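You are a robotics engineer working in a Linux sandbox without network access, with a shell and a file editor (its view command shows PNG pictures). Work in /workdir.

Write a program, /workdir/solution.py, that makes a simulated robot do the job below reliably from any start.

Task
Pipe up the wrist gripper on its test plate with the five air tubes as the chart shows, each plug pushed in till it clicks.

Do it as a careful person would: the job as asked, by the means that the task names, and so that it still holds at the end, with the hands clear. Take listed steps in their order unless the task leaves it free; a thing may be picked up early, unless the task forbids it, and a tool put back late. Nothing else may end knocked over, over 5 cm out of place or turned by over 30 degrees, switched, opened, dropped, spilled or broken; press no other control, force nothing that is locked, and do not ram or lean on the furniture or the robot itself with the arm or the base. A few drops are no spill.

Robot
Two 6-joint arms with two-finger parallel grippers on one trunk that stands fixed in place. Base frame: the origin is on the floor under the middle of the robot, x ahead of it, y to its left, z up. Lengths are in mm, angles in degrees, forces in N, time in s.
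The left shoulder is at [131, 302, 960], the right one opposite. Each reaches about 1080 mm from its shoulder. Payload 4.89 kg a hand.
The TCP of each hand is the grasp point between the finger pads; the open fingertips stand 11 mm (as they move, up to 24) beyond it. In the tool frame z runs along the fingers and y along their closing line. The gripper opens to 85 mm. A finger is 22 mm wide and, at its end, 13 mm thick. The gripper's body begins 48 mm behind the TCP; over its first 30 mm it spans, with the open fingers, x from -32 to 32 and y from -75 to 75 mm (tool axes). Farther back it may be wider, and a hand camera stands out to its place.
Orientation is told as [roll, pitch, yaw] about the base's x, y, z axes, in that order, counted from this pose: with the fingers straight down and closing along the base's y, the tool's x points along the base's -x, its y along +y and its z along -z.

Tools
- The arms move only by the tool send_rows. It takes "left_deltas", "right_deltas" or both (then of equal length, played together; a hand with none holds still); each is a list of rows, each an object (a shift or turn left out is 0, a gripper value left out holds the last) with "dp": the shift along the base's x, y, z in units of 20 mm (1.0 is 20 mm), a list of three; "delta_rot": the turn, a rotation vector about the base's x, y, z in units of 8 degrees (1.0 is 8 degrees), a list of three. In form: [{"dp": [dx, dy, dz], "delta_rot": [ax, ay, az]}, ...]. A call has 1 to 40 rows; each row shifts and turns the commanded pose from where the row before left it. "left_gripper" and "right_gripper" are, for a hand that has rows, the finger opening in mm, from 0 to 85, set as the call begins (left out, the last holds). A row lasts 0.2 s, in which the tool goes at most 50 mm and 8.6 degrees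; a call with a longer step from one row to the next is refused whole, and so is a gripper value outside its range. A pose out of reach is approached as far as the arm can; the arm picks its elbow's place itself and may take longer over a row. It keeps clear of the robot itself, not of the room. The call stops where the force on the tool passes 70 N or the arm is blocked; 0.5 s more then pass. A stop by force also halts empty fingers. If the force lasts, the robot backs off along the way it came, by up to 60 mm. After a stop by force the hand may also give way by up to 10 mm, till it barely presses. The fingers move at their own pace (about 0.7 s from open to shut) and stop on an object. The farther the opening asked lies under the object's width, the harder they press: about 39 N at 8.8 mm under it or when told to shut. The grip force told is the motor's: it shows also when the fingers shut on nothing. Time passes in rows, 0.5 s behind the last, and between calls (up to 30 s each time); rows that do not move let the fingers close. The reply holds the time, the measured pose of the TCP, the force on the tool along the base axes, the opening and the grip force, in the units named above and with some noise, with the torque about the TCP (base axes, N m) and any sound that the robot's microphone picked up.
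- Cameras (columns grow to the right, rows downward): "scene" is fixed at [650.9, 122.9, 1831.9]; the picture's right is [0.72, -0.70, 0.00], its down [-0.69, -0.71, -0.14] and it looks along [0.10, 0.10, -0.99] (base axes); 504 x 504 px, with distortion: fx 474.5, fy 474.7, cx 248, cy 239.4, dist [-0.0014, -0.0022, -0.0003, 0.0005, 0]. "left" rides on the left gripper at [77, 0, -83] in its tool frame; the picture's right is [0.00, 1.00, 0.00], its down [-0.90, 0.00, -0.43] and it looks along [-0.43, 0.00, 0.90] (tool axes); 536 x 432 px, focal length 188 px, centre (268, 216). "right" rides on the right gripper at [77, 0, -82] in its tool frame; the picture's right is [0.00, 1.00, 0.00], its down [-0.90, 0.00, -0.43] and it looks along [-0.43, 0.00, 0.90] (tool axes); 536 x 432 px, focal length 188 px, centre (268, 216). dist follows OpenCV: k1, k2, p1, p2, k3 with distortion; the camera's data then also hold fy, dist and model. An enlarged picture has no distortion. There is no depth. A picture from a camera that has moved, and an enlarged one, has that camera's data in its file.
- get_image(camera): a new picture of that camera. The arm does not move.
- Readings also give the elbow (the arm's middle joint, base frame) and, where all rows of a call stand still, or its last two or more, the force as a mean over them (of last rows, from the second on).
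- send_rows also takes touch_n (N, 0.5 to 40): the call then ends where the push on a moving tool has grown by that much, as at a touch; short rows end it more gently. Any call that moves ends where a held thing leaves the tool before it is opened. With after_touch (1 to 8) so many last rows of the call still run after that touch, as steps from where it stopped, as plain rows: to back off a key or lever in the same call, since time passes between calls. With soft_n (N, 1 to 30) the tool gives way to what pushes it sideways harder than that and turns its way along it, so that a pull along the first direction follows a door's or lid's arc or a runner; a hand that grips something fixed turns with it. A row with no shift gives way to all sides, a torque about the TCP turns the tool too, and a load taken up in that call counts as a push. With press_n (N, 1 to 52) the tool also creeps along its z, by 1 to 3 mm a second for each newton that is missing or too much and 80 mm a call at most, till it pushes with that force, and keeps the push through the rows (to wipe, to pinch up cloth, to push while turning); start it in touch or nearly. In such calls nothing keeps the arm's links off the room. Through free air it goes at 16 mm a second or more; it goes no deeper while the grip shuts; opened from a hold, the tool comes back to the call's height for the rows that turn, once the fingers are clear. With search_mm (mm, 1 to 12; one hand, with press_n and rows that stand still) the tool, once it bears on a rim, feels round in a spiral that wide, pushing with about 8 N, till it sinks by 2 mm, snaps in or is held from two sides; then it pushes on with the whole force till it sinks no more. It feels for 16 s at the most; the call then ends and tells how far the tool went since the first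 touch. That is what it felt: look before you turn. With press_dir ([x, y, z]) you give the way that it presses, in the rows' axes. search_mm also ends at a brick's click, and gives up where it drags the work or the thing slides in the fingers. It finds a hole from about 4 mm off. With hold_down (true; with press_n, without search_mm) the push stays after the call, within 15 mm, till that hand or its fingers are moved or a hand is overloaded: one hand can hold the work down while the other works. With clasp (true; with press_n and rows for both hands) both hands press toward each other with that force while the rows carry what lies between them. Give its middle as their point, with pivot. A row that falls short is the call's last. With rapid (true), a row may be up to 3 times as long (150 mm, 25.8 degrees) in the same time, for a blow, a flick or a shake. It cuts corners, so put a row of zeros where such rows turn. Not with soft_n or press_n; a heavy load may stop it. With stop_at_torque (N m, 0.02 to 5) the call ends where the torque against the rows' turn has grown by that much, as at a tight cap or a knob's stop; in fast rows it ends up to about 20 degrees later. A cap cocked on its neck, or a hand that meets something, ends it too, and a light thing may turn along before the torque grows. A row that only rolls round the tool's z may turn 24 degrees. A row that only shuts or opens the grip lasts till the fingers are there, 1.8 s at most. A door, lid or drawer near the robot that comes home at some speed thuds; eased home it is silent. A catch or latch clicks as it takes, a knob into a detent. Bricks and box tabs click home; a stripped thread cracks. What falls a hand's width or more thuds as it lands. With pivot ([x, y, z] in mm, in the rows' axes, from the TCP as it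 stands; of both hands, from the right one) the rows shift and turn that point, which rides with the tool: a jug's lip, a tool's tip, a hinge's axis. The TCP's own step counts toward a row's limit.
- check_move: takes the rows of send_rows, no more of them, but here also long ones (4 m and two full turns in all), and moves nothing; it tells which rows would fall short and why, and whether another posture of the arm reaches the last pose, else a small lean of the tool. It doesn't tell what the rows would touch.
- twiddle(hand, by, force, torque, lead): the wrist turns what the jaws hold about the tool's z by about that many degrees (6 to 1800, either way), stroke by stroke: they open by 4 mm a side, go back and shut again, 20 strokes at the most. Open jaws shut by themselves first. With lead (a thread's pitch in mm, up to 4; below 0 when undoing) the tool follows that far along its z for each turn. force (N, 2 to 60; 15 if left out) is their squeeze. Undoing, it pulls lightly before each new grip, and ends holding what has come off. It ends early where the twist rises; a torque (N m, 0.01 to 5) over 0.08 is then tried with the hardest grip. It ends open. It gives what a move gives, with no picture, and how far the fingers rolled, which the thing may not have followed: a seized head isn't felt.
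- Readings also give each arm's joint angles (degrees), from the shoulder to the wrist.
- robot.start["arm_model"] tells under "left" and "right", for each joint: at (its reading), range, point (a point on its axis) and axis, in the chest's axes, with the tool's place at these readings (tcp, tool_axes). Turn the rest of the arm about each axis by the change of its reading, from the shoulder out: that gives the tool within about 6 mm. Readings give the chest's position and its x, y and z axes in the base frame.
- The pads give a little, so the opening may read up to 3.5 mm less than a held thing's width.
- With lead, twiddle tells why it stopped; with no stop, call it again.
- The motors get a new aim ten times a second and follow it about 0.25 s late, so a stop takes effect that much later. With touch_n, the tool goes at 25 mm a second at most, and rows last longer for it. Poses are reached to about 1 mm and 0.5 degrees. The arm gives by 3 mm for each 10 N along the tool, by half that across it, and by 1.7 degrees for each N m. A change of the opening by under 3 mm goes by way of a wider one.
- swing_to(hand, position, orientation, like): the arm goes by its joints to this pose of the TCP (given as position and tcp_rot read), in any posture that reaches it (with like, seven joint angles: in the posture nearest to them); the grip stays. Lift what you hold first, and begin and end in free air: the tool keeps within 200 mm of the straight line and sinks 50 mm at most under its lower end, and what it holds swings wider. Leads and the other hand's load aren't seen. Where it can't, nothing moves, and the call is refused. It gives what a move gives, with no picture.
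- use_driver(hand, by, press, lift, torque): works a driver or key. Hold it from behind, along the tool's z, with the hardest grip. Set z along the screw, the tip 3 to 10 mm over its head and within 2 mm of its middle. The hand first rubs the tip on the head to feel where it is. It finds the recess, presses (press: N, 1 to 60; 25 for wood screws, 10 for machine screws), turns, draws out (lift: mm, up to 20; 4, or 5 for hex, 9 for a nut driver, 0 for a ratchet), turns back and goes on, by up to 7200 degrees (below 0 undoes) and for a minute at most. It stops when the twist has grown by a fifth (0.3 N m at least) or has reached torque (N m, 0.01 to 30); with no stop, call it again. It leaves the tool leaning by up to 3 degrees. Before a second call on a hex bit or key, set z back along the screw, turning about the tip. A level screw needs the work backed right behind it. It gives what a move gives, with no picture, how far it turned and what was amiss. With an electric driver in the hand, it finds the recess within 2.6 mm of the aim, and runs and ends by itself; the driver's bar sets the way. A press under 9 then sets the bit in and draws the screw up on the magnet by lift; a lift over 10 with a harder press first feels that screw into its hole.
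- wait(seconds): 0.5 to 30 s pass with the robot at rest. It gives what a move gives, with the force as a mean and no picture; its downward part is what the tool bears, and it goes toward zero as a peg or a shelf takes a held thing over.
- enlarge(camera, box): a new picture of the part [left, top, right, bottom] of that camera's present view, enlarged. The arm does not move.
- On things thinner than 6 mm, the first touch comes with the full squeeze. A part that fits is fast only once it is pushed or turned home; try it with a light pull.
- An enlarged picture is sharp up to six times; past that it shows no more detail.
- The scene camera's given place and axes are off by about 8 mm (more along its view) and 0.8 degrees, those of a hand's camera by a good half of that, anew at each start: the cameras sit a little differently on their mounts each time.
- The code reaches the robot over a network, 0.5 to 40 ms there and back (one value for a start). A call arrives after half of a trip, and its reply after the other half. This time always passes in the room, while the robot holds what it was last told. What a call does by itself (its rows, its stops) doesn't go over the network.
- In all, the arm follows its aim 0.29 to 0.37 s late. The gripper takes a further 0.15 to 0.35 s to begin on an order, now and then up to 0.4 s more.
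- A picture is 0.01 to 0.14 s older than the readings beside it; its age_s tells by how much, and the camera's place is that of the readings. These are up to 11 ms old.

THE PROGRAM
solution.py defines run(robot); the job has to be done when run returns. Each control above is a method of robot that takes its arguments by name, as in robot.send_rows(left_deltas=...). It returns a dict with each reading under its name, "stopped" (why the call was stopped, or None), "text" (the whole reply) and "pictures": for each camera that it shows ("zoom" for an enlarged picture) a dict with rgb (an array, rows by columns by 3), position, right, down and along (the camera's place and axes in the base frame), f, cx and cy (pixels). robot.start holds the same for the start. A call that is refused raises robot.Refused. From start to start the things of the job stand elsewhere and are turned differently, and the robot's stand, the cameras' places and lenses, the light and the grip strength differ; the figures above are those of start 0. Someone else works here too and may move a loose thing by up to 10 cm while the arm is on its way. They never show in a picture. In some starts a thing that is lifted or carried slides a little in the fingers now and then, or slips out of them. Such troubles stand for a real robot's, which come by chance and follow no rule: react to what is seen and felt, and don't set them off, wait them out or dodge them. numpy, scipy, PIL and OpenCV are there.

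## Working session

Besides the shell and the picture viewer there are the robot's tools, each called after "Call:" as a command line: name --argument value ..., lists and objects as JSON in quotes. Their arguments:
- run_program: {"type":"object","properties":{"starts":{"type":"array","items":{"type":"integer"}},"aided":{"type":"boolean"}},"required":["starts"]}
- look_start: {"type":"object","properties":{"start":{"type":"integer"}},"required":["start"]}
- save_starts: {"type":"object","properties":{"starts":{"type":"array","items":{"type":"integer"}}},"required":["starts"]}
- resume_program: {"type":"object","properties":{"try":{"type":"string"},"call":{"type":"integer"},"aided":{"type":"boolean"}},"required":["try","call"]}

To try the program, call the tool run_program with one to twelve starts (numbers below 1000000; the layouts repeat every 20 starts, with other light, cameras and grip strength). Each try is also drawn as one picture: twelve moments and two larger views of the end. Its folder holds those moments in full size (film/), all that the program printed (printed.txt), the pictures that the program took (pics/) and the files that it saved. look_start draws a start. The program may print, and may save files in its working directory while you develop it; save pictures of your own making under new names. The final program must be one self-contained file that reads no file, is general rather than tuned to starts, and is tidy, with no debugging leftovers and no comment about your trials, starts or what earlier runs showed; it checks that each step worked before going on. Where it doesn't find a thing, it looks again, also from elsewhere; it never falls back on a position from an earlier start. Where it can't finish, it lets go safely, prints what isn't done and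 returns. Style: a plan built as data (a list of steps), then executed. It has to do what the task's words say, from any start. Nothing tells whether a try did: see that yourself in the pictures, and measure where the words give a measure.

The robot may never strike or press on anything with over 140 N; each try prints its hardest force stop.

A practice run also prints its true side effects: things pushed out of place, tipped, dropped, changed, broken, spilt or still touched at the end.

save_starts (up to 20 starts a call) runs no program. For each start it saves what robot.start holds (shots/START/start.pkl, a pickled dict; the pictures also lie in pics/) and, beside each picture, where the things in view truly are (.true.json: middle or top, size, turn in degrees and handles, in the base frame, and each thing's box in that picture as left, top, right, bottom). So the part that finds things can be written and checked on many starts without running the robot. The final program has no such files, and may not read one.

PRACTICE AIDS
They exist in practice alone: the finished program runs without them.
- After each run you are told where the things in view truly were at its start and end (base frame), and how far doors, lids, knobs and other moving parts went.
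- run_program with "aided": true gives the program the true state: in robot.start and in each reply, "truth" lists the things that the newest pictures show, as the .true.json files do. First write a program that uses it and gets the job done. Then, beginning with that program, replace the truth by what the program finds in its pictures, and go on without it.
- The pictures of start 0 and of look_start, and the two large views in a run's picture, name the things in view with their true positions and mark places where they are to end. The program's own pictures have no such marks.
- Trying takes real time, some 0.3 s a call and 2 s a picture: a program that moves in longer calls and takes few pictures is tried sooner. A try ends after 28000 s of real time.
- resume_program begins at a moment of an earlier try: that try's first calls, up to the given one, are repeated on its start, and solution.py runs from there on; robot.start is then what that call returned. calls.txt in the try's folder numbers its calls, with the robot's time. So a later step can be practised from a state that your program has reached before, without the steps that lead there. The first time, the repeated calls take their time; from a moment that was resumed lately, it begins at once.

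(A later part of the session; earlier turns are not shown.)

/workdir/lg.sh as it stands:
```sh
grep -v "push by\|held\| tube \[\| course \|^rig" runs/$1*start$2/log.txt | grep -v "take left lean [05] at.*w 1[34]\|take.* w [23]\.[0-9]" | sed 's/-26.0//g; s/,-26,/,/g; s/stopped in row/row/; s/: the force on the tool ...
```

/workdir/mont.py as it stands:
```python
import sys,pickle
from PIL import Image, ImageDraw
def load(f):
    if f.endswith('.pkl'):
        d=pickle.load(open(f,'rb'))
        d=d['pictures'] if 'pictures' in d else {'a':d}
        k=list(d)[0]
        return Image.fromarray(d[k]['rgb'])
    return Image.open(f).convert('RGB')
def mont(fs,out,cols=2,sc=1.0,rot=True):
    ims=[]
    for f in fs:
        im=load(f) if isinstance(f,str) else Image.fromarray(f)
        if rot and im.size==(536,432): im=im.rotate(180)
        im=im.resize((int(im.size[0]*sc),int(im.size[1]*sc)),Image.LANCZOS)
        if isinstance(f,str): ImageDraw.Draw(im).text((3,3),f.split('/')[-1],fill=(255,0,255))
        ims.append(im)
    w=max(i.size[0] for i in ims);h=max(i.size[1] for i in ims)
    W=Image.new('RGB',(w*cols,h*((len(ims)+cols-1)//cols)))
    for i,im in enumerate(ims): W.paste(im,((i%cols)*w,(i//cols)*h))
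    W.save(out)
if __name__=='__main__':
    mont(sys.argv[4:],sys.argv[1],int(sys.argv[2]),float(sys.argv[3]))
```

Call:
run_program --starts '[25,28,38]' --aided true

```text
start 25: the program ran to its end; ended at 164 s after 105 calls; force stops 0; side effects: none; picture: runs/026_start25/film.png
truly, at the start (base frame, mm): blue air tube middle [799.0, 549.0, 743.0]; blue tube plug middle [889.0, 561.0, 747.0], turned -95.0 degrees; blue tube plug middle [885.0, 523.0, 747.0], turned -95.0 degrees; red air tube middle [834.0, 391.0, 743.0]; red tube plug middle [959.0, 405.0, 747.0], turned -93.0 degrees; red tube plug middle [957.0, 367.0, 747.0], turned -93.0 degrees; yellow air tube middle [699.0, 327.0, 743.0]; yellow tube plug middle [808.0, 389.0, 747.0], turned -67.0 degrees; yellow tube plug middle [822.0, 354.0, 747.0], turned -69.0 degrees; green air tube middle [665.0, 33.0, 743.0]; green tube plug middle [794.0, 14.0, 747.0], turned -107.0 degrees; green tube plug middle [783.0, -23.0, 747.0], turned -107.0 degrees; black air tube middle [877.0, -166.0, 743.0]; black tube plug middle [994.0, -98.0, 747.0], turned -68.0 degrees; black tube plug middle [1009.0, -133.0, 747.0], turned -68.0 degrees; white element middle [725.0, -265.0, 776.0], turned -90.0 degrees
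truly, at the end (base frame, mm): blue air tube middle [810.0, 545.0, 743.0]; blue tube plug middle [907.0, 550.0, 747.0], turned -92.0 degrees; blue tube plug middle [889.0, 536.0, 747.0], turned -81.0 degrees; red air tube middle [834.0, 391.0, 743.0]; red tube plug middle [959.0, 405.0, 747.0], turned -93.0 degrees; red tube plug middle [957.0, 367.0, 747.0], turned -93.0 degrees; yellow air tube middle [699.0, 327.0, 743.0]; yellow tube plug middle [808.0, 389.0, 747.0], turned -67.0 degrees; yellow tube plug middle [822.0, 354.0, 747.0], turned -69.0 degrees; green air tube middle [665.0, 33.0, 743.0]; green tube plug middle [794.0, 14.0, 747.0], turned -107.0 degrees; green tube plug middle [783.0, -23.0, 747.0], turned -107.0 degrees; black air tube middle [877.0, -166.0, 743.0]; black tube plug middle [994.0, -98.0, 747.0], turned -68.0 degrees; black tube plug middle [1009.0, -133.0, 747.0], turned -68.0 degrees; star knob middle [745.0, -380.0, 887.0], turned -90.0 degrees

start 28: the program ran to its end; ended at 155 s after 92 calls; force stops 0; side effects: none; picture: runs/026_start28/film.png
truly, at the start (base frame, mm): blue air tube middle [924.0, 448.0, 744.0]; blue tube plug middle [1007.0, 469.0, 747.0], turned -78.0 degrees; blue tube plug middle [1015.0, 431.0, 747.0], turned -78.0 degrees; red air tube middle [803.0, 480.0, 743.0]; red tube plug middle [927.0, 504.0, 747.0], turned -88.0 degrees; red tube plug middle [928.0, 466.0, 747.0], turned -88.0 degrees; yellow air tube middle [783.0, 354.0, 743.0]; yellow tube plug middle [899.0, 401.0, 747.0], turned -76.0 degrees; yellow tube plug middle [908.0, 365.0, 747.0], turned -76.0 degrees; green air tube middle [864.0, 11.0, 743.0]; green tube plug middle [996.0, 17.0, 747.0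], turned -104.0 degrees; green tube plug middle [987.0, -19.0, 747.0], turned -104.0 degrees; black air tube middle [805.0, -163.0, 743.0]; black tube plug middle [922.0, -95.0, 747.0], turned -68.0 degrees; black tube plug middle [937.0, -130.0, 747.0], turned -68.0 degrees; star knob middle [745.0, -380.0, 887.0], turned -90.0 degrees
truly, at the end (base frame, mm): blue air tube middle [939.0, 439.0, 743.0]; blue tube plug middle [1031.0, 442.0, 747.0], turned -83.0 degrees; blue tube plug middle [1017.0, 424.0, 747.0], turned -74.0 degrees; red air tube middle [804.0, 482.0, 743.0]; red tube plug middle [927.0, 504.0, 747.0], turned -88.0 degrees; red tube plug middle [930.0, 479.0, 747.0], turned -84.0 degrees; yellow air tube middle [783.0, 354.0, 743.0]; yellow tube plug middle [900.0, 396.0, 747.0], turned -81.0 degrees; yellow tube plug middle [908.0, 365.0, 747.0], turned -76.0 degrees; green air tube middle [864.0, 11.0, 743.0]; green tube plug middle [996.0, 17.0, 747.0], turned -104.0 degrees; green tube plug middle [987.0, -19.0, 747.0], turned -104.0 degrees; black air tube middle [805.0, -163.0, 743.0]; black tube plug middle [922.0, -95.0, 747.0], turned -68.0 degrees; black tube plug middle [937.0, -130.0, 747.0], turned -68.0 degrees; star knob middle [745.0, -380.0, 887.0], turned -90.0 degrees
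[106s n2] REACH left [154.1 260.4 147.2] [147.4 259.8 138.8]
[107s n2] REACH left [190.3 267.2 147.2] [148.8 260.9 139.5]
[134s n3] REACH left [201.2 254.2 146.7] [163.4 245.   67.3]
[136s n3] REACH left [236.9 263.3 146.7] [164.1 245.7  69.1]

start 38: the program ran to its end; ended at 240 s after 136 calls; force stops 0; side effects: none; picture: runs/026_start38/film.png
truly, at the start (base frame, mm): blue air tube middle [814.0, 567.0, 743.0]; blue tube plug middle [905.0, 560.0, 747.0], turned -106.0 degrees; blue tube plug middle [894.0, 524.0, 747.0], turned -106.0 degrees; red air tube middle [879.0, 511.0, 743.0]; red tube plug middle [989.0, 454.0, 747.0], turned -123.0 degrees; red tube plug middle [968.0, 422.0, 747.0], turned -123.0 degrees; yellow air tube middle [773.0, 414.0, 743.0]; yellow tube plug middle [895.0, 445.0, 747.0], turned -84.0 degrees; yellow tube plug middle [898.0, 407.0, 747.0], turned -84.0 degrees; green air tube middle [860.0, -7.0, 743.0]; green tube plug middle [989.0, 12.0, 747.0], turned -90.0 degrees; green tube plug middle [989.0, -26.0, 747.0], turned -90.0 degrees; black air tube middle [836.0, -109.0, 743.0]; black tube plug middle [971.0, -96.0, 747.0], turned -93.0 degrees; black tube plug middle [970.0, -134.0, 747.0], turned -93.0 degrees; star knob middle [745.0, -380.0, 887.0], turned -90.0 degrees
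truly, at the end (base frame, mm): blue air tube middle [833.0, 574.0, 745.0]; blue tube plug middle [931.0, 559.0, 747.0], turned -106.0 degrees; blue tube plug middle [900.0, 533.0, 747.0], turned -94.0 degrees; red air tube middle [890.0, 549.0, 746.0]; red tube plug middle [977.0, 462.0, 747.0], turned -133.0 degrees; red tube plug middle [948.0, 436.0, 747.0], turned -144.0 degrees; yellow air tube middle [773.0, 414.0, 743.0]; yellow tube plug middle [895.0, 445.0, 747.0], turned -84.0 degrees; yellow tube plug middle [898.0, 407.0, 747.0], turned -84.0 degrees; green air tube middle [860.0, -7.0, 743.0]; green tube plug middle [989.0, 12.0, 747.0], turned -90.0 degrees; green tube plug middle [989.0, -26.0, 747.0], turned -90.0 degrees; black air tube middle [794.0, -122.0, 743.0]; black tube plug middle [942.0, -153.0, 747.0], turned -120.0 degrees; black tube plug middle [775.0, -293.0, 747.0], turned 173.0 degrees; star knob middle [745.0, -380.0, 887.0], turned -90.0 degrees
[163s n4] REACH right [  76.9 -296.6  218.8] [  69.2 -296.7  220.5]
```

```bash
cd /workdir; for s in 25 28 38; do grep -v "^rig\|^wide" runs/026_start$s/log.txt | cut -c1-190; done; python3 - <<'EOF'
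from dv import *
ims=[]
for s in (25,28,38):
  for f in sorted(glob.glob(f'runs/026_start{s}/bl*b.png')):
    for k in 'abc':
        im=cv2.imread(f[:-5]+k+'.png')[...,::-1].copy();im=cv2.resize(im,(260,260),interpolation=cv2.INTER_AREA);cv2.putText(im,f'{s} '+f.split('/')[-1][:-5]+k,(2,12),0,0.4,(255,0,255));ims.append(im)
mont(ims,'v/a.png',6,1,rot=False)
EOF
```

```text
blue 0.0 42 20 20 [-67.5 356.7 -31. ] 92.59983787749799 True
   1 tube [-67.5 356.7 -31. ] 93 (array([-69. , 356.6, -31. ]), np.float64(116.59983787749799))
found (array([-69. , 356.6, -31. ]), np.float64(116.59983787749799))
      take left lean 0 at [-69.  356.6  -8.9] err [ 0.6 -0.6  3.7] w 11.9 slack 1.5
trouble the fingers met something on the way down
blue 0.25 42 21 17 [-40.8 349.2 -31. ] 177.4999999999999 True
   2 tube [-40.8 349.2 -31. ] 177 (array([-40.8, 349.7, -31. ]), np.float64(177.4999999999999))
found (array([-40.8, 349.7, -31. ]), np.float64(177.4999999999999))
      take left lean 0 at [-40.8 349.7  -8.9] err [0.2 0.3 0.6] w 3.0 slack 1.5
lifted [ 31.  357.8 149.5] width 3.0 ['(79.8,380.5,-25.6) y-5 p0.0', '(79.9,341.3,-25.6) y-7 p0.0']
   true ['(77.3,382.8,-21.4) y95 p-46.0', '(89.9,357.9,32.8) y91 p-71.0']
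blue 0.55 42 20 12 [ -0.9 348.6 -31. ] -172.5 True
   3 tube [ -0.9 348.6 -31. ] -172 (array([ -0.9, 349.1, -31. ]), np.float64(-172.5))
found (array([ -0.9, 349.1, -31. ]), np.float64(-172.5))
      take left lean 0 at [ -0.9 349.1  -8.9] err [-0.4 -0.4  0.5] w 3.3 slack 1.5
lifted [ 70.9 355.4 147.5] width 3.3 ['(88.9,363.7,-25.6) y-4 p0.0', '(78.9,350.0,-25.6) y-2 p0.0']
   true ['(111.5,375.5,-21.7) y84 p-39.0', '(135.1,363.8,88.9) y68 p-43.0']
black 0.0 69 34 34 [ -37.4 -383.   -31. ] -77.50000000000003 False
black 0.2 69 35 29 [ -13.4 -354.1  -31. ] -159.99999999999997 False
blue 0.0 40 23 23 [ 53.4 271.4 -31. ] 90.0 True
   1 tube [ 53.4 271.4 -31. ] 90 (array([ 51.4, 271.4, -31. ]), np.float64(98.0))
found (array([ 51.4, 271.4, -31. ]), np.float64(98.0))
      take left lean 0 at [ 51.4 271.4  -8.9] err [ 1.6 -0.3  3.7] w 12.0 slack 1.5
trouble the fingers met something on the way down
blue 0.25 40 23 18 [ 81.2 246.6 -31. ] 172.5 True
   2 tube [ 81.2 246.6 -31. ] 172 (array([ 81.3, 247.1, -31. ]), np.float64(168.5))
found (array([ 81.3, 247.1, -31. ]), np.float64(168.5))
      take left lean 0 at [ 81.3 247.1  -8.9] err [0.5 0.7 0.5] w 3.1 slack 1.5
!! REACH left [154.1 260.4 147.2] [147.4 259.8 138.8]
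lifted [147.4 259.8 138.8] width 3.1 ['(198.7,291.2,-25.9) y11 p0.0', '(206.7,253.4,-25.9) y12 p0.0']
   true ['(186.7,288.3,-20.4) y79 p-54.0', '(206.1,252.1,19.2) y82 p-80.0']
!! REACH left [190.3 267.2 147.2] [148.8 260.9 139.5]
blue 0.55 42 21 12 [130.7 236.  -31. ] 180.0 True
   3 tube [130.7 236.  -31. ] 180 (array([130.7, 236. , -31. ]), np.float64(180.0))
found (array([130.7, 236. , -31. ]), np.float64(180.0))
      take left lean 0 at [130.7 236.   -8.9] err [ 0.8 -1.   0.3] w 3.4 slack 1.5
!! REACH left [201.2 254.2 146.7] [163.4 245.   67.3]
lifted [163.4 245.   67.3] width 3.4 ['(204.8,268.7,-25.9) y7 p0.0', '(206.7,248.4,-25.9) y12 p0.0']
   true ['(230.2,289.5,-26.5) y80 p-11.0', '(225.6,248.5,13.8) y73 p-41.0']
!! REACH left [236.9 263.3 146.7] [164.1 245.7  69.1]
black 0.0 69 35 35 [-107.1 -385.4  -31. ] -59.99999999999994 False
black 0.2 68 35 29 [ -85.2 -349.6  -31. ] -157.49999999999991 False
blue 0.0 42 20 20 [-53.9 385.9 -31. ] 79.15194385672966 True
   1 tube [-53.9 385.9 -31. ] 79 (array([-54.9, 386.1, -31. ]), np.float64(103.15194385672966))
found (array([-54.9, 386.1, -31. ]), np.float64(103.15194385672966))
      take left lean 0 at [-54.9 386.1  -8.9] err [-0.  -0.1  3.9] w 11.5 slack 1.5
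trouble the fingers met something on the way down
blue 0.25 42 20 16 [-22.2 371.2 -31. ] 165.00000000000006 True
   2 tube [-22.2 371.2 -31. ] 165 (array([-22. , 371.7, -31. ]), np.float64(169.00000000000006))
found (array([-22. , 371.7, -31. ]), np.float64(169.00000000000006))
      take left lean 0 at [-22.  371.7  -8.9] err [ 0.2 -0.5  4.8] w 11.4 slack 1.5
trouble the fingers met something on the way down
blue 0.55 42 21 12 [ 12.2 363.3 -31. ] 165.00000000000006 True
   3 tube [ 12.2 363.3 -31. ] 165 (array([ 12.4, 363.8, -31. ]), np.float64(165.00000000000006))
found (array([ 12.4, 363.8, -31. ]), np.float64(165.00000000000006))
      take left lean 0 at [ 12.4 363.8  -8.9] err [-0.5 -0.4  0.3] w 3.0 slack 1.5
lifted [ 85.8 361.4 147.1] width 3.0 ['(96.3,377.9,-25.7) y-17 p0.0', '(88.3,340.8,-25.7) y-18 p0.0']
   true ['(136.7,392.2,-22.6) y71 p-38.0', '(149.7,344.0,90.2) y37 p-39.0']
black 0.0 69 35 35 [ -85.1 -288.7  -31. ] -82.49999999999999 True
   4 tube [ -85.1 -288.7  -31. ] -82 (array([ -85.1, -288.7,  -31. ]), np.float64(-82.49999999999999))
found (array([ -85.1, -288.7,  -31. ]), np.float64(-82.49999999999999))
      take right lean 0 at [ -85.1 -288.7   -8.9] err [ 0.6 -0.1  0.7] w 3.3 slack 1.5
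lifted [  23.8 -294.5  221. ] width 3.3 ['(163.0,-276.1,-25.7) y-3 p0.0', '(162.0,-314.1,-25.7) y-3 p0.0']
   true ['(90.9,-263.3,-21.2) y4 p-43.0', '(76.9,-340.1,-20.0) y8 p-52.0']
!! REACH right [  76.9 -296.6  218.8] [  69.2 -296.7  220.5]
black 0.2 63 34 28 [ -45.6 -236.   -31. ] 170.0 True
   5 tube [ -45.6 -236.   -31. ] 170 (array([ -45.6, -236. ,  -31. ]), np.float64(170.0))
found (array([ -45.6, -236. ,  -31. ]), np.float64(170.0))
      take right lean 0 at [ -45.6 -236.    -8.9] err [-1.   0.2  0.6] w 3.0 slack 1.5
lifted [  22.5 -317.6  219.8] width 3.0 ['(155.9,-265.0,-25.7) y-9 p0.0', '(-93.4,-483.6,-25.7) y-134 p0.0']
   true ['(97.3,-324.4,19.5) y-81 p-78.0', '(-50.0,-440.7,-25.3) y-114 p-19.0']
```

View /workdir/v/a.png

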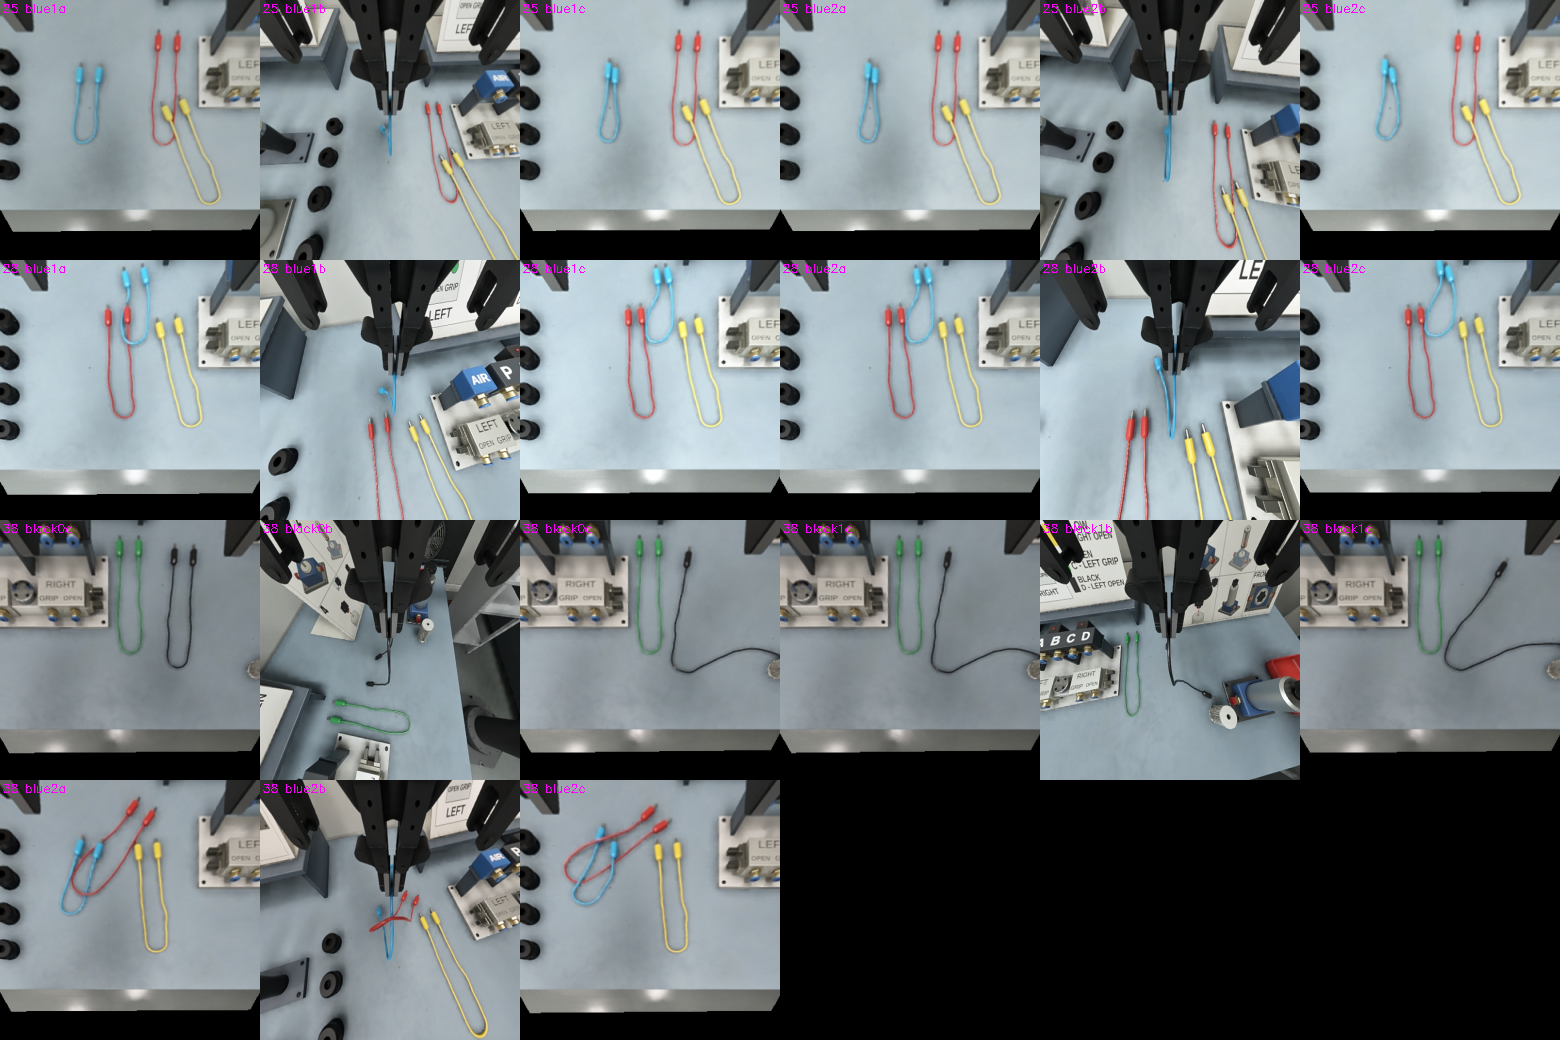

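```bash
cd /workdir && for s in 37 38 39 45; do echo == $s; grep -B4 "^!!" runs/025_start$s/log.txt | grep -v " course \| tube \[" | sed 's/  */ /g' | cut -c1-160; done; echo; for s in 43 44 47; do echo == $s; grep -B5 -A3 "^!!" runs/025_start$s/log.txt | sed 's/  */ /g' | cut -c1-170; done; grep -B3 -A6 SNAG runs/025_start27/log.txt | sed 's/  */ /g' | cut -c1-170
```

```text
== 37
 pull 196 green left cost 382 [ -36.6 -121.9 -31. ] -> [-120. -152.8] twist -28 plug (104,-196,-26,y-4)
 take left lean 7 at [ -39.4 -122.6 -8.2] err [-0.6 1. 1. ] w 12.1 slack 0.7
!! Taking the green tube: the fingers met something on the way down.
== 38
 21 over (52,-188,-26,y15,s1.13) (46,-214,-26,y15,s1.09) | true (49,-190,-26,y13) (45,-215,-26,y9)
 22 close (47.9,-189.9,-26.0) y13 p0.0 | true (48.5,-189.9,-26.0) y13 p0.0 crowd 0.247
 STOP 311.9 call 211 stopped in row 5 (left hand): the force on the tool changed by as much as was asked; the commanded pose now li
 take left lean 0 at [ 32.8 -193.4 -4.7] err [0.4 0. 7. ] w 19.7 slack 1.0
!! Taking the green tube: the fingers met something on the way down.
== 39
 12 over (-40,187,-26,y60,s1.13) | true (-41,187,-26,y62)
 13 close (-41.1,186.4,-26.0) y63 p0.0 | true (-41.2,186.5,-26.1) y62 p0.0 crowd 0.212
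 STOP 187.7 call 119 stopped in row 6 (left hand): the force on the tool changed by as much as was asked; the commanded pose now li
 take left lean 0 at [-48.1 172.6 -4.7] err [ 0.3 -0.2 8.2] w 20.4 slack 1.0
!! Taking the yellow tube: the fingers met something on the way down.
== 45
 6 over (-38,130,-26,y60,s1.13) (-46,152,-26,y45,s1.02) | true (-49,150,-26,y51) (-38,127,-26,y57)
 7 close (-38.9,127.3,-26.0) y58 p0.0 | true (-38.4,127.0,-26.0) y57 p0.0 crowd 0.244
 STOP 105.8 call 64 stopped in row 5 (left hand): the force on the tool changed by as much as was asked; the commanded pose now li
 take left lean 0 at [-47.1 114.2 -4.7] err [ 0.8 -0.7 7.3] w 20.6 slack 1.0
!! Taking the yellow tube: the fingers met something on the way down.

== 43
 19 over (-62,153,-26,y60,s1.02) | true (-58,155,-26,y54)
 20 over (-59,158,-26,y60,s1.08) | true (-58,155,-26,y54)
 21 close (-58.4,154.7,-26.0) y54 p0.0 | true (-58.3,154.8,-25.8) y54 p0.0 crowd 0.057
 take left lean 0 at [-67.5 142.1 -4.7] err [-0.4 0.4 0.3] w 14.0 slack 1.0
 STOP 271.5 call 174 stopped in row 8 (left hand): the held thing left the tool; the commanded pose is now the measured one
!! The yellow tube to B: the plug slipped out of the fingers.
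red A t 274.6 call 176
 22 over (-11,244,-26,y60,s1.05) | true (-13,246,-26,y66)
 23 close (-12.4,245.1,-26.0) y66 p0.0 | true (-12.8,245.7,-25.8) y66 p0.0 crowd 0.004
== 44
 8 over (-41,175,-26,y45,s1.01) | true (-45,173,-26,y51)
 9 close (-45.2,173.9,-26.0) y52 p0.0 | true (-45.4,173.4,-25.8) y51 p0.0 crowd 0.000
 take left lean 0 at [-54.9 161.7 -8.5] err [-0.4 -0.2 -0. ] w 14.1 slack 4.8
 10 held (15.9,-0.0,-17.5) y0 p-0.1 | est (13.2,0.6,-18.3) y5 p41.1 0.68 | true (13.0,0.0,-17.8) y0 p42.6 w 14.1
 STOP 168.7 call 113 stopped in row 6 (left hand): the force on the tool changed by as much as was asked; the commanded pose now li
!! The yellow tube to B: the plug has slid too far in the fingers.
red A t 172.3 call 115
 11 over (-67,218,-26,y60,s1.14) | true (-65,219,-26,y59)
 12 close (-65.6,218.6,-26.0) y59 p0.0 | true (-65.4,218.9,-25.8) y59 p0.0 crowd 0.332
!! Taking the red tube: the hand does not get at the plug.
 13 over (-67,217,-26,y60,s1.14) | true (-65,219,-26,y59)
 14 course red 32 -27
 pull 832 red left cost 44 [-133. 118.3 -31. ] -> [-173.6 182.5] twist 2 plug (-81,265,-26,y55)
== 47
blue P t 621.8 call 397
 44 over (-12,231,-26,y75,s1.15) | true (-11,230,-25,y73)
 45 close (-10.3,229.2,-25.3) y70 p-3.3 | true (-10.7,229.9,-25.3) y73 p-4.0 crowd 0.000
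 take left lean 0 at [-15.3 215.6 -7. ] err [ 0. -0.3 -0.1] w 13.6 slack 4.8
 46 held (15.7,0.0,-17.5) y0 p-0.2 | est (-7.1,-0.4,6.0) y-18 p86.6 0.61 | true (15.9,0.5,-17.7) y0 p-1.4 w 13.6
!! The blue tube to P: the plug has slid too far in the fingers.
blue P t 663.1 call 423
 47 over (-50,221,-26,y90,s1.17) | true (-53,223,-26,y103)
 48 close (-51.2,223.0,-26.0) y90 p-17.0 | true (-52.7,222.6,-26.2) y103 p-18.0 crowd 0.000
 37 close (13.4,-198.9,-26.0) y32 p0.0 | true (12.9,-199.3,-26.0) y32 p0.0 crowd 0.000
 take left lean 0 at [ 0.2 -207.1 -8.5] err [-0.3 -0.7 -0.1] w 13.9 slack 4.8
 38 held (16.0,0.0,-17.5) y0 p-0.3 | est (15.7,-0.1,-17.1) y0 p-1.2 0.86 | true (15.6,0.4,-17.7) y0 p-0.6 w 13.9
 SNAG
 39 held (16.0,0.0,-17.6) y0 p-0.3 | est (15.8,-0.1,-17.3) y0 p-1.3 0.86 | true (15.3,-0.5,-17.6) y0 p-0.6 w 13.9
 push by 6.8 to [-26.3 87.9 16.9] F [-2.1 -0.5 1.3] clicks 6
 push by 11.2 to [-15.1 87.9 17.3] F [-22.5 0.9 4.6] clicks 7
black D t 524.4 call 338
 40 over (-37,-202,-26,y-45,s0.97) | true (-39,-200,-26,y-42)
 41 close (-38.5,-199.2,-26.0) y-42 p0.0 | true (-38.9,-199.9,-26.0) y-42 p0.0 crowd 0.000
```

```bash
cd /workdir && sh lg.sh 025 40 150 | sed -n '/^green LEFT/,/^blue AIR/p'; grep -n "held" runs/025_start40/log.txt | sed -n 5,9p | sed 's/  */ /g'; grep -c "wide 2" runs/025*/log.txt | grep ":1"
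```

```text
green LEFT GRIP t 222.0 call 153
 14 over (174,-161,y0,s1.08) (189,-204,y0,s1.07) | true (173,-161,y3) (187,-204,y3)
 pull 229 green left cost 701 [ 19.5 -219. -31. ] -> [-173.9 -311.1] twist -22 plug (20,-209,y14)
 17 over (-6,-278,y15,s1.18) (1,-215,y15,s1.14) | true (-1,-214,y16) (-9,-277,y16)
 18 close (-0.9,-214.6,) y17 p0.0 | true (-0.8,-214.3,) y16 p0.0 crowd 0.000
green C t 298.2 call 202
 20 over (10,-275,y-45,s1.20) | true (9,-273,y-43)
 covering ['black']
 pull 710 green left cost 99 [ -38.9 -225.4 -31. ] -> [ -23.4 -134.9] twist -30 plug (25,-211,y-46)
 take left lean 0 at [ -39.6 -226.1 -8.9] err [ 0.2 -0.2 0.2] w 4.2 slack 1.5
 24 over (26,-173,y-45,s1.05) | true (27,-171,y-40)
 covering ['black']
 pull 1183 black left cost 139 [ -94.4 -159.5 -31. ] -> [-169.1 -259.4] twist 40 plug (-11,-298,y-16)
 28 over (-9,-206,y-15,s1.17) | true (-11,-204,y-12)
 covering ['black']
 pull 1571 black left cost 140 [-177.5 -138.7 -31. ] -> [-173.7 -309. ] twist -24 plug (36,-257,y17)
 32 over (-65,-301,y-60,s1.14) | true (-63,-302,y-58)
 covering ['black']
 pull 1296 black right cost 132 [ -70.8 -334.9 -31. ] -> [ 92.8 -300.7] twist 48 plug (77,-194,y43)
!! REACH right [np.float64(92.79106583175523), np.float64(-300.72487397865393), 230.0] [ 90.8 -301.5 160.3]
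 36 over (-56,-295,y-60,s1.02) | true (-54,-295,y-54)
 covering ['black']
 pull 1021 green left cost 121 [-144.5 -138.5 -31. ] -> [-176.7 -60.1] twist -50 plug (-109,-231,y-44)
 40 over (-85,-208,y-45,s1.01) | true (-85,-208,y-42)
 41 close (-84.2,-207.4,) y-42 p0.0 | true (-84.5,-207.6,) y-42 p0.0 crowd 0.035
!! The green tube to C: the plug has turned too far in the fingers.
green C t 519.1 call 326
 43 over (-47,-214,y-45,s1.06) | true (-50,-212,y-49)
 LANE ['black']
 pull 106 black left cost 785 [ -25.8 -243.5 -31. ] -> [ -69.3 -327.1] twist -13 plug (-129,-46,y91)
!! REACH left [np.float64(-69.31913316562922), np.float64(-327.1489230195188), 230.0] [ -74.3 -326.6 202.4]
 46 over (-47,-214,y-45,s1.03) | true (-50,-212,y-48)
 LANE ['black']
 pull 522 black left cost 232 [-117.1 -207.7 -31. ] -> [ -40.8 -295. ] twist -39 plug (107,-254,y36)
!! REACH left [ -40.8 -295. 8.2] [ -84.3 -246.7 4.9]
 49 over (-45,-213,y-30,s1.11) | true (-48,-210,y-29)
 LANE ['black']
 pull 144 black left cost 322 [ -78.7 -256.9 -31. ] -> [-170.5 -298. ] twist -5 plug (120,-241,y26)
 52 over (-57,-217,y-15,s1.01) | true (-60,-217,y-21)
 covering ['black']
 pull 1417 black left cost 212 [-147.1 -225. -27. ] -> [ -39.1 -262.4] twist -8 plug (71,-237,y34)
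 56 over (-56,-217,y-15,s1.00) | true (-60,-217,y-22)
 57 close (-60.6,-217.9,) y-22 p0.0 | true (-60.1,-217.3,) y-22 p0.0 crowd 0.000
black LEFT OPEN t 689.9 call 427
 59 over (59,-250,y45,s1.03) (-13,-177,y60,s0.78) | true (-11,-171,y62) (63,-247,y46)
 60 close None | true (-10.6,-171.4,) y62 p0.0 
 61 over (59,-249,y45,s1.02) (-13,-177,y60,s0.70) | true (-11,-171,y62) (63,-247,y46)
 pull 716 black left cost 25 [ -87.5 -303.4 -29. ] -> [-166. -299.2] twist -36 plug (13,-277,y32)
 64 over (-8,-297,y15,s1.04) (-42,-216,y30,s0.84) | true (-38,-212,y34) (-11,-297,y20)
 65 close None | true (-37.8,-211.9,) y34 p0.0 
 66 over (-42,-216,y30,s0.70) (-15,-300,y15,s0.67) | true (-38,-212,y34) (-11,-297,y20)
 67 over | true (-38,-212,y34) (-11,-297,y20)
 68 close (-11.1,-297.2,) y18 p0.0 | true (-11.2,-296.8,) y20 p0.0 crowd 0.000
black D t 782.7 call 489
 70 over (3,-186,y-30,s0.99) | true (-12,-179,y143)
 71 close (1.5,-188.0,) y-36 p0.0 | true (1.0,-188.3,) y-37 p0.0 crowd 0.000
blue AIR t 822.2 call 519
41: 19 held (15.3,0.0,-17.5) y0 p0.0 | est (15.3,-0.0,-17.4) y-0 p-0.7 0.86 | true (15.5,-0.0,-17.5) y0 p0.1 w 14.3
84: 42 held (15.9,0.0,-21.3) y0 p0.0 | est (16.3,-0.1,-18.2) y0 p8.6 0.89 | true (15.5,-0.0,-17.6) y0 p8.9 w 13.6
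117: 58 held (16.1,0.0,-17.3) y0 p-0.2 | est (16.6,-0.0,-17.1) y0 p-0.1 0.86 | true (16.0,0.1,-16.6) y0 p0.7 w 13.9
134: 69 held (15.4,-0.0,-19.6) y0 p-4.9 | est (15.1,-0.1,-19.1) y0 p-5.2 0.82 | true (15.5,0.0,-19.3) y0 p-4.9 w 13.6
141: 72 held (15.8,-0.0,-19.6) y0 p-5.0 | est (16.0,-0.1,-20.0) y-0 p-5.5 0.86 | true (16.1,-0.2,-18.9) y0 p-5.2 w 13.9
runs/025_start25/log.txt:1
runs/025_start38/log.txt:1
```

```bash
cd /workdir; ls; wc -l src/*; cat mk.sh; cat ed.py
```

```text
core.py
cr.py
cr2.py
cr3.py
cr4.py
cross.pkl
dev1.py
devp.py
devr.py
dv.py
e1.py
e2.py
e3.py
e4.py
e5.py
ed.py
fin.py
last3.py
lay.py
lay2.py
lg.sh
lib0.py
lib1.py
mk.sh
mont.py
ph.pkl
ph.py
ph2.py
ph3.py
pics
rod.py
rod2.py
rod3.py
rod4.py
rod5.py
rod6.py
runs
shots
solution.py
sr.py
sr2.py
src
src_v1
src_v2
src_v3
start0
t1.py
t2.py
t3.py
t4.py
t5.py
t6.py
t7.py
t8.py
t9.py
top.py
top2.py
tr.py
trk.py
u1.py
u2.py
u3.py
u4.py
u5.py
u6.py
u7.py
u8.py
u9.py
v
w1.py
w2.py
w3.py
w4.py
w5.py
w6.py
x.py
x1.py
x2.py
  194 src/a_head.py
  140 src/b_arm.py
  124 src/c_rig.py
  256 src/d_plug.py
  662 src/e_job.py
 1376 total
cd /workdir; cat src/[a-e]_*.py > core.py; cat core.py $1 > solution.py; python3 -c "import solution"
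class F:
    def __init__(s,path): s.path=path; s.s=open(path).read()
    def rep(s,old,new):
        assert s.s.count(old)==1,(s.s.count(old),old); s.s=s.s.replace(old,new); s.save()
    def between(s,a,b,new):
        i=s.s.index(a);j=s.s.index(b,i);s.s=s.s[:i]+new+s.s[j:]; s.save()
    def add(s,t): s.s=s.s.rstrip('\n')+'\n\n\n'+t.strip('\n')+'\n\n\n'; s.save()
    def save(s): open(s.path,'w').write(s.s)
A,B,C,D,E,DEV=[F(p) for p in ('src/a_head.py','src/b_arm.py','src/c_rig.py','src/d_plug.py','src/e_job.py','dev1.py')]
```

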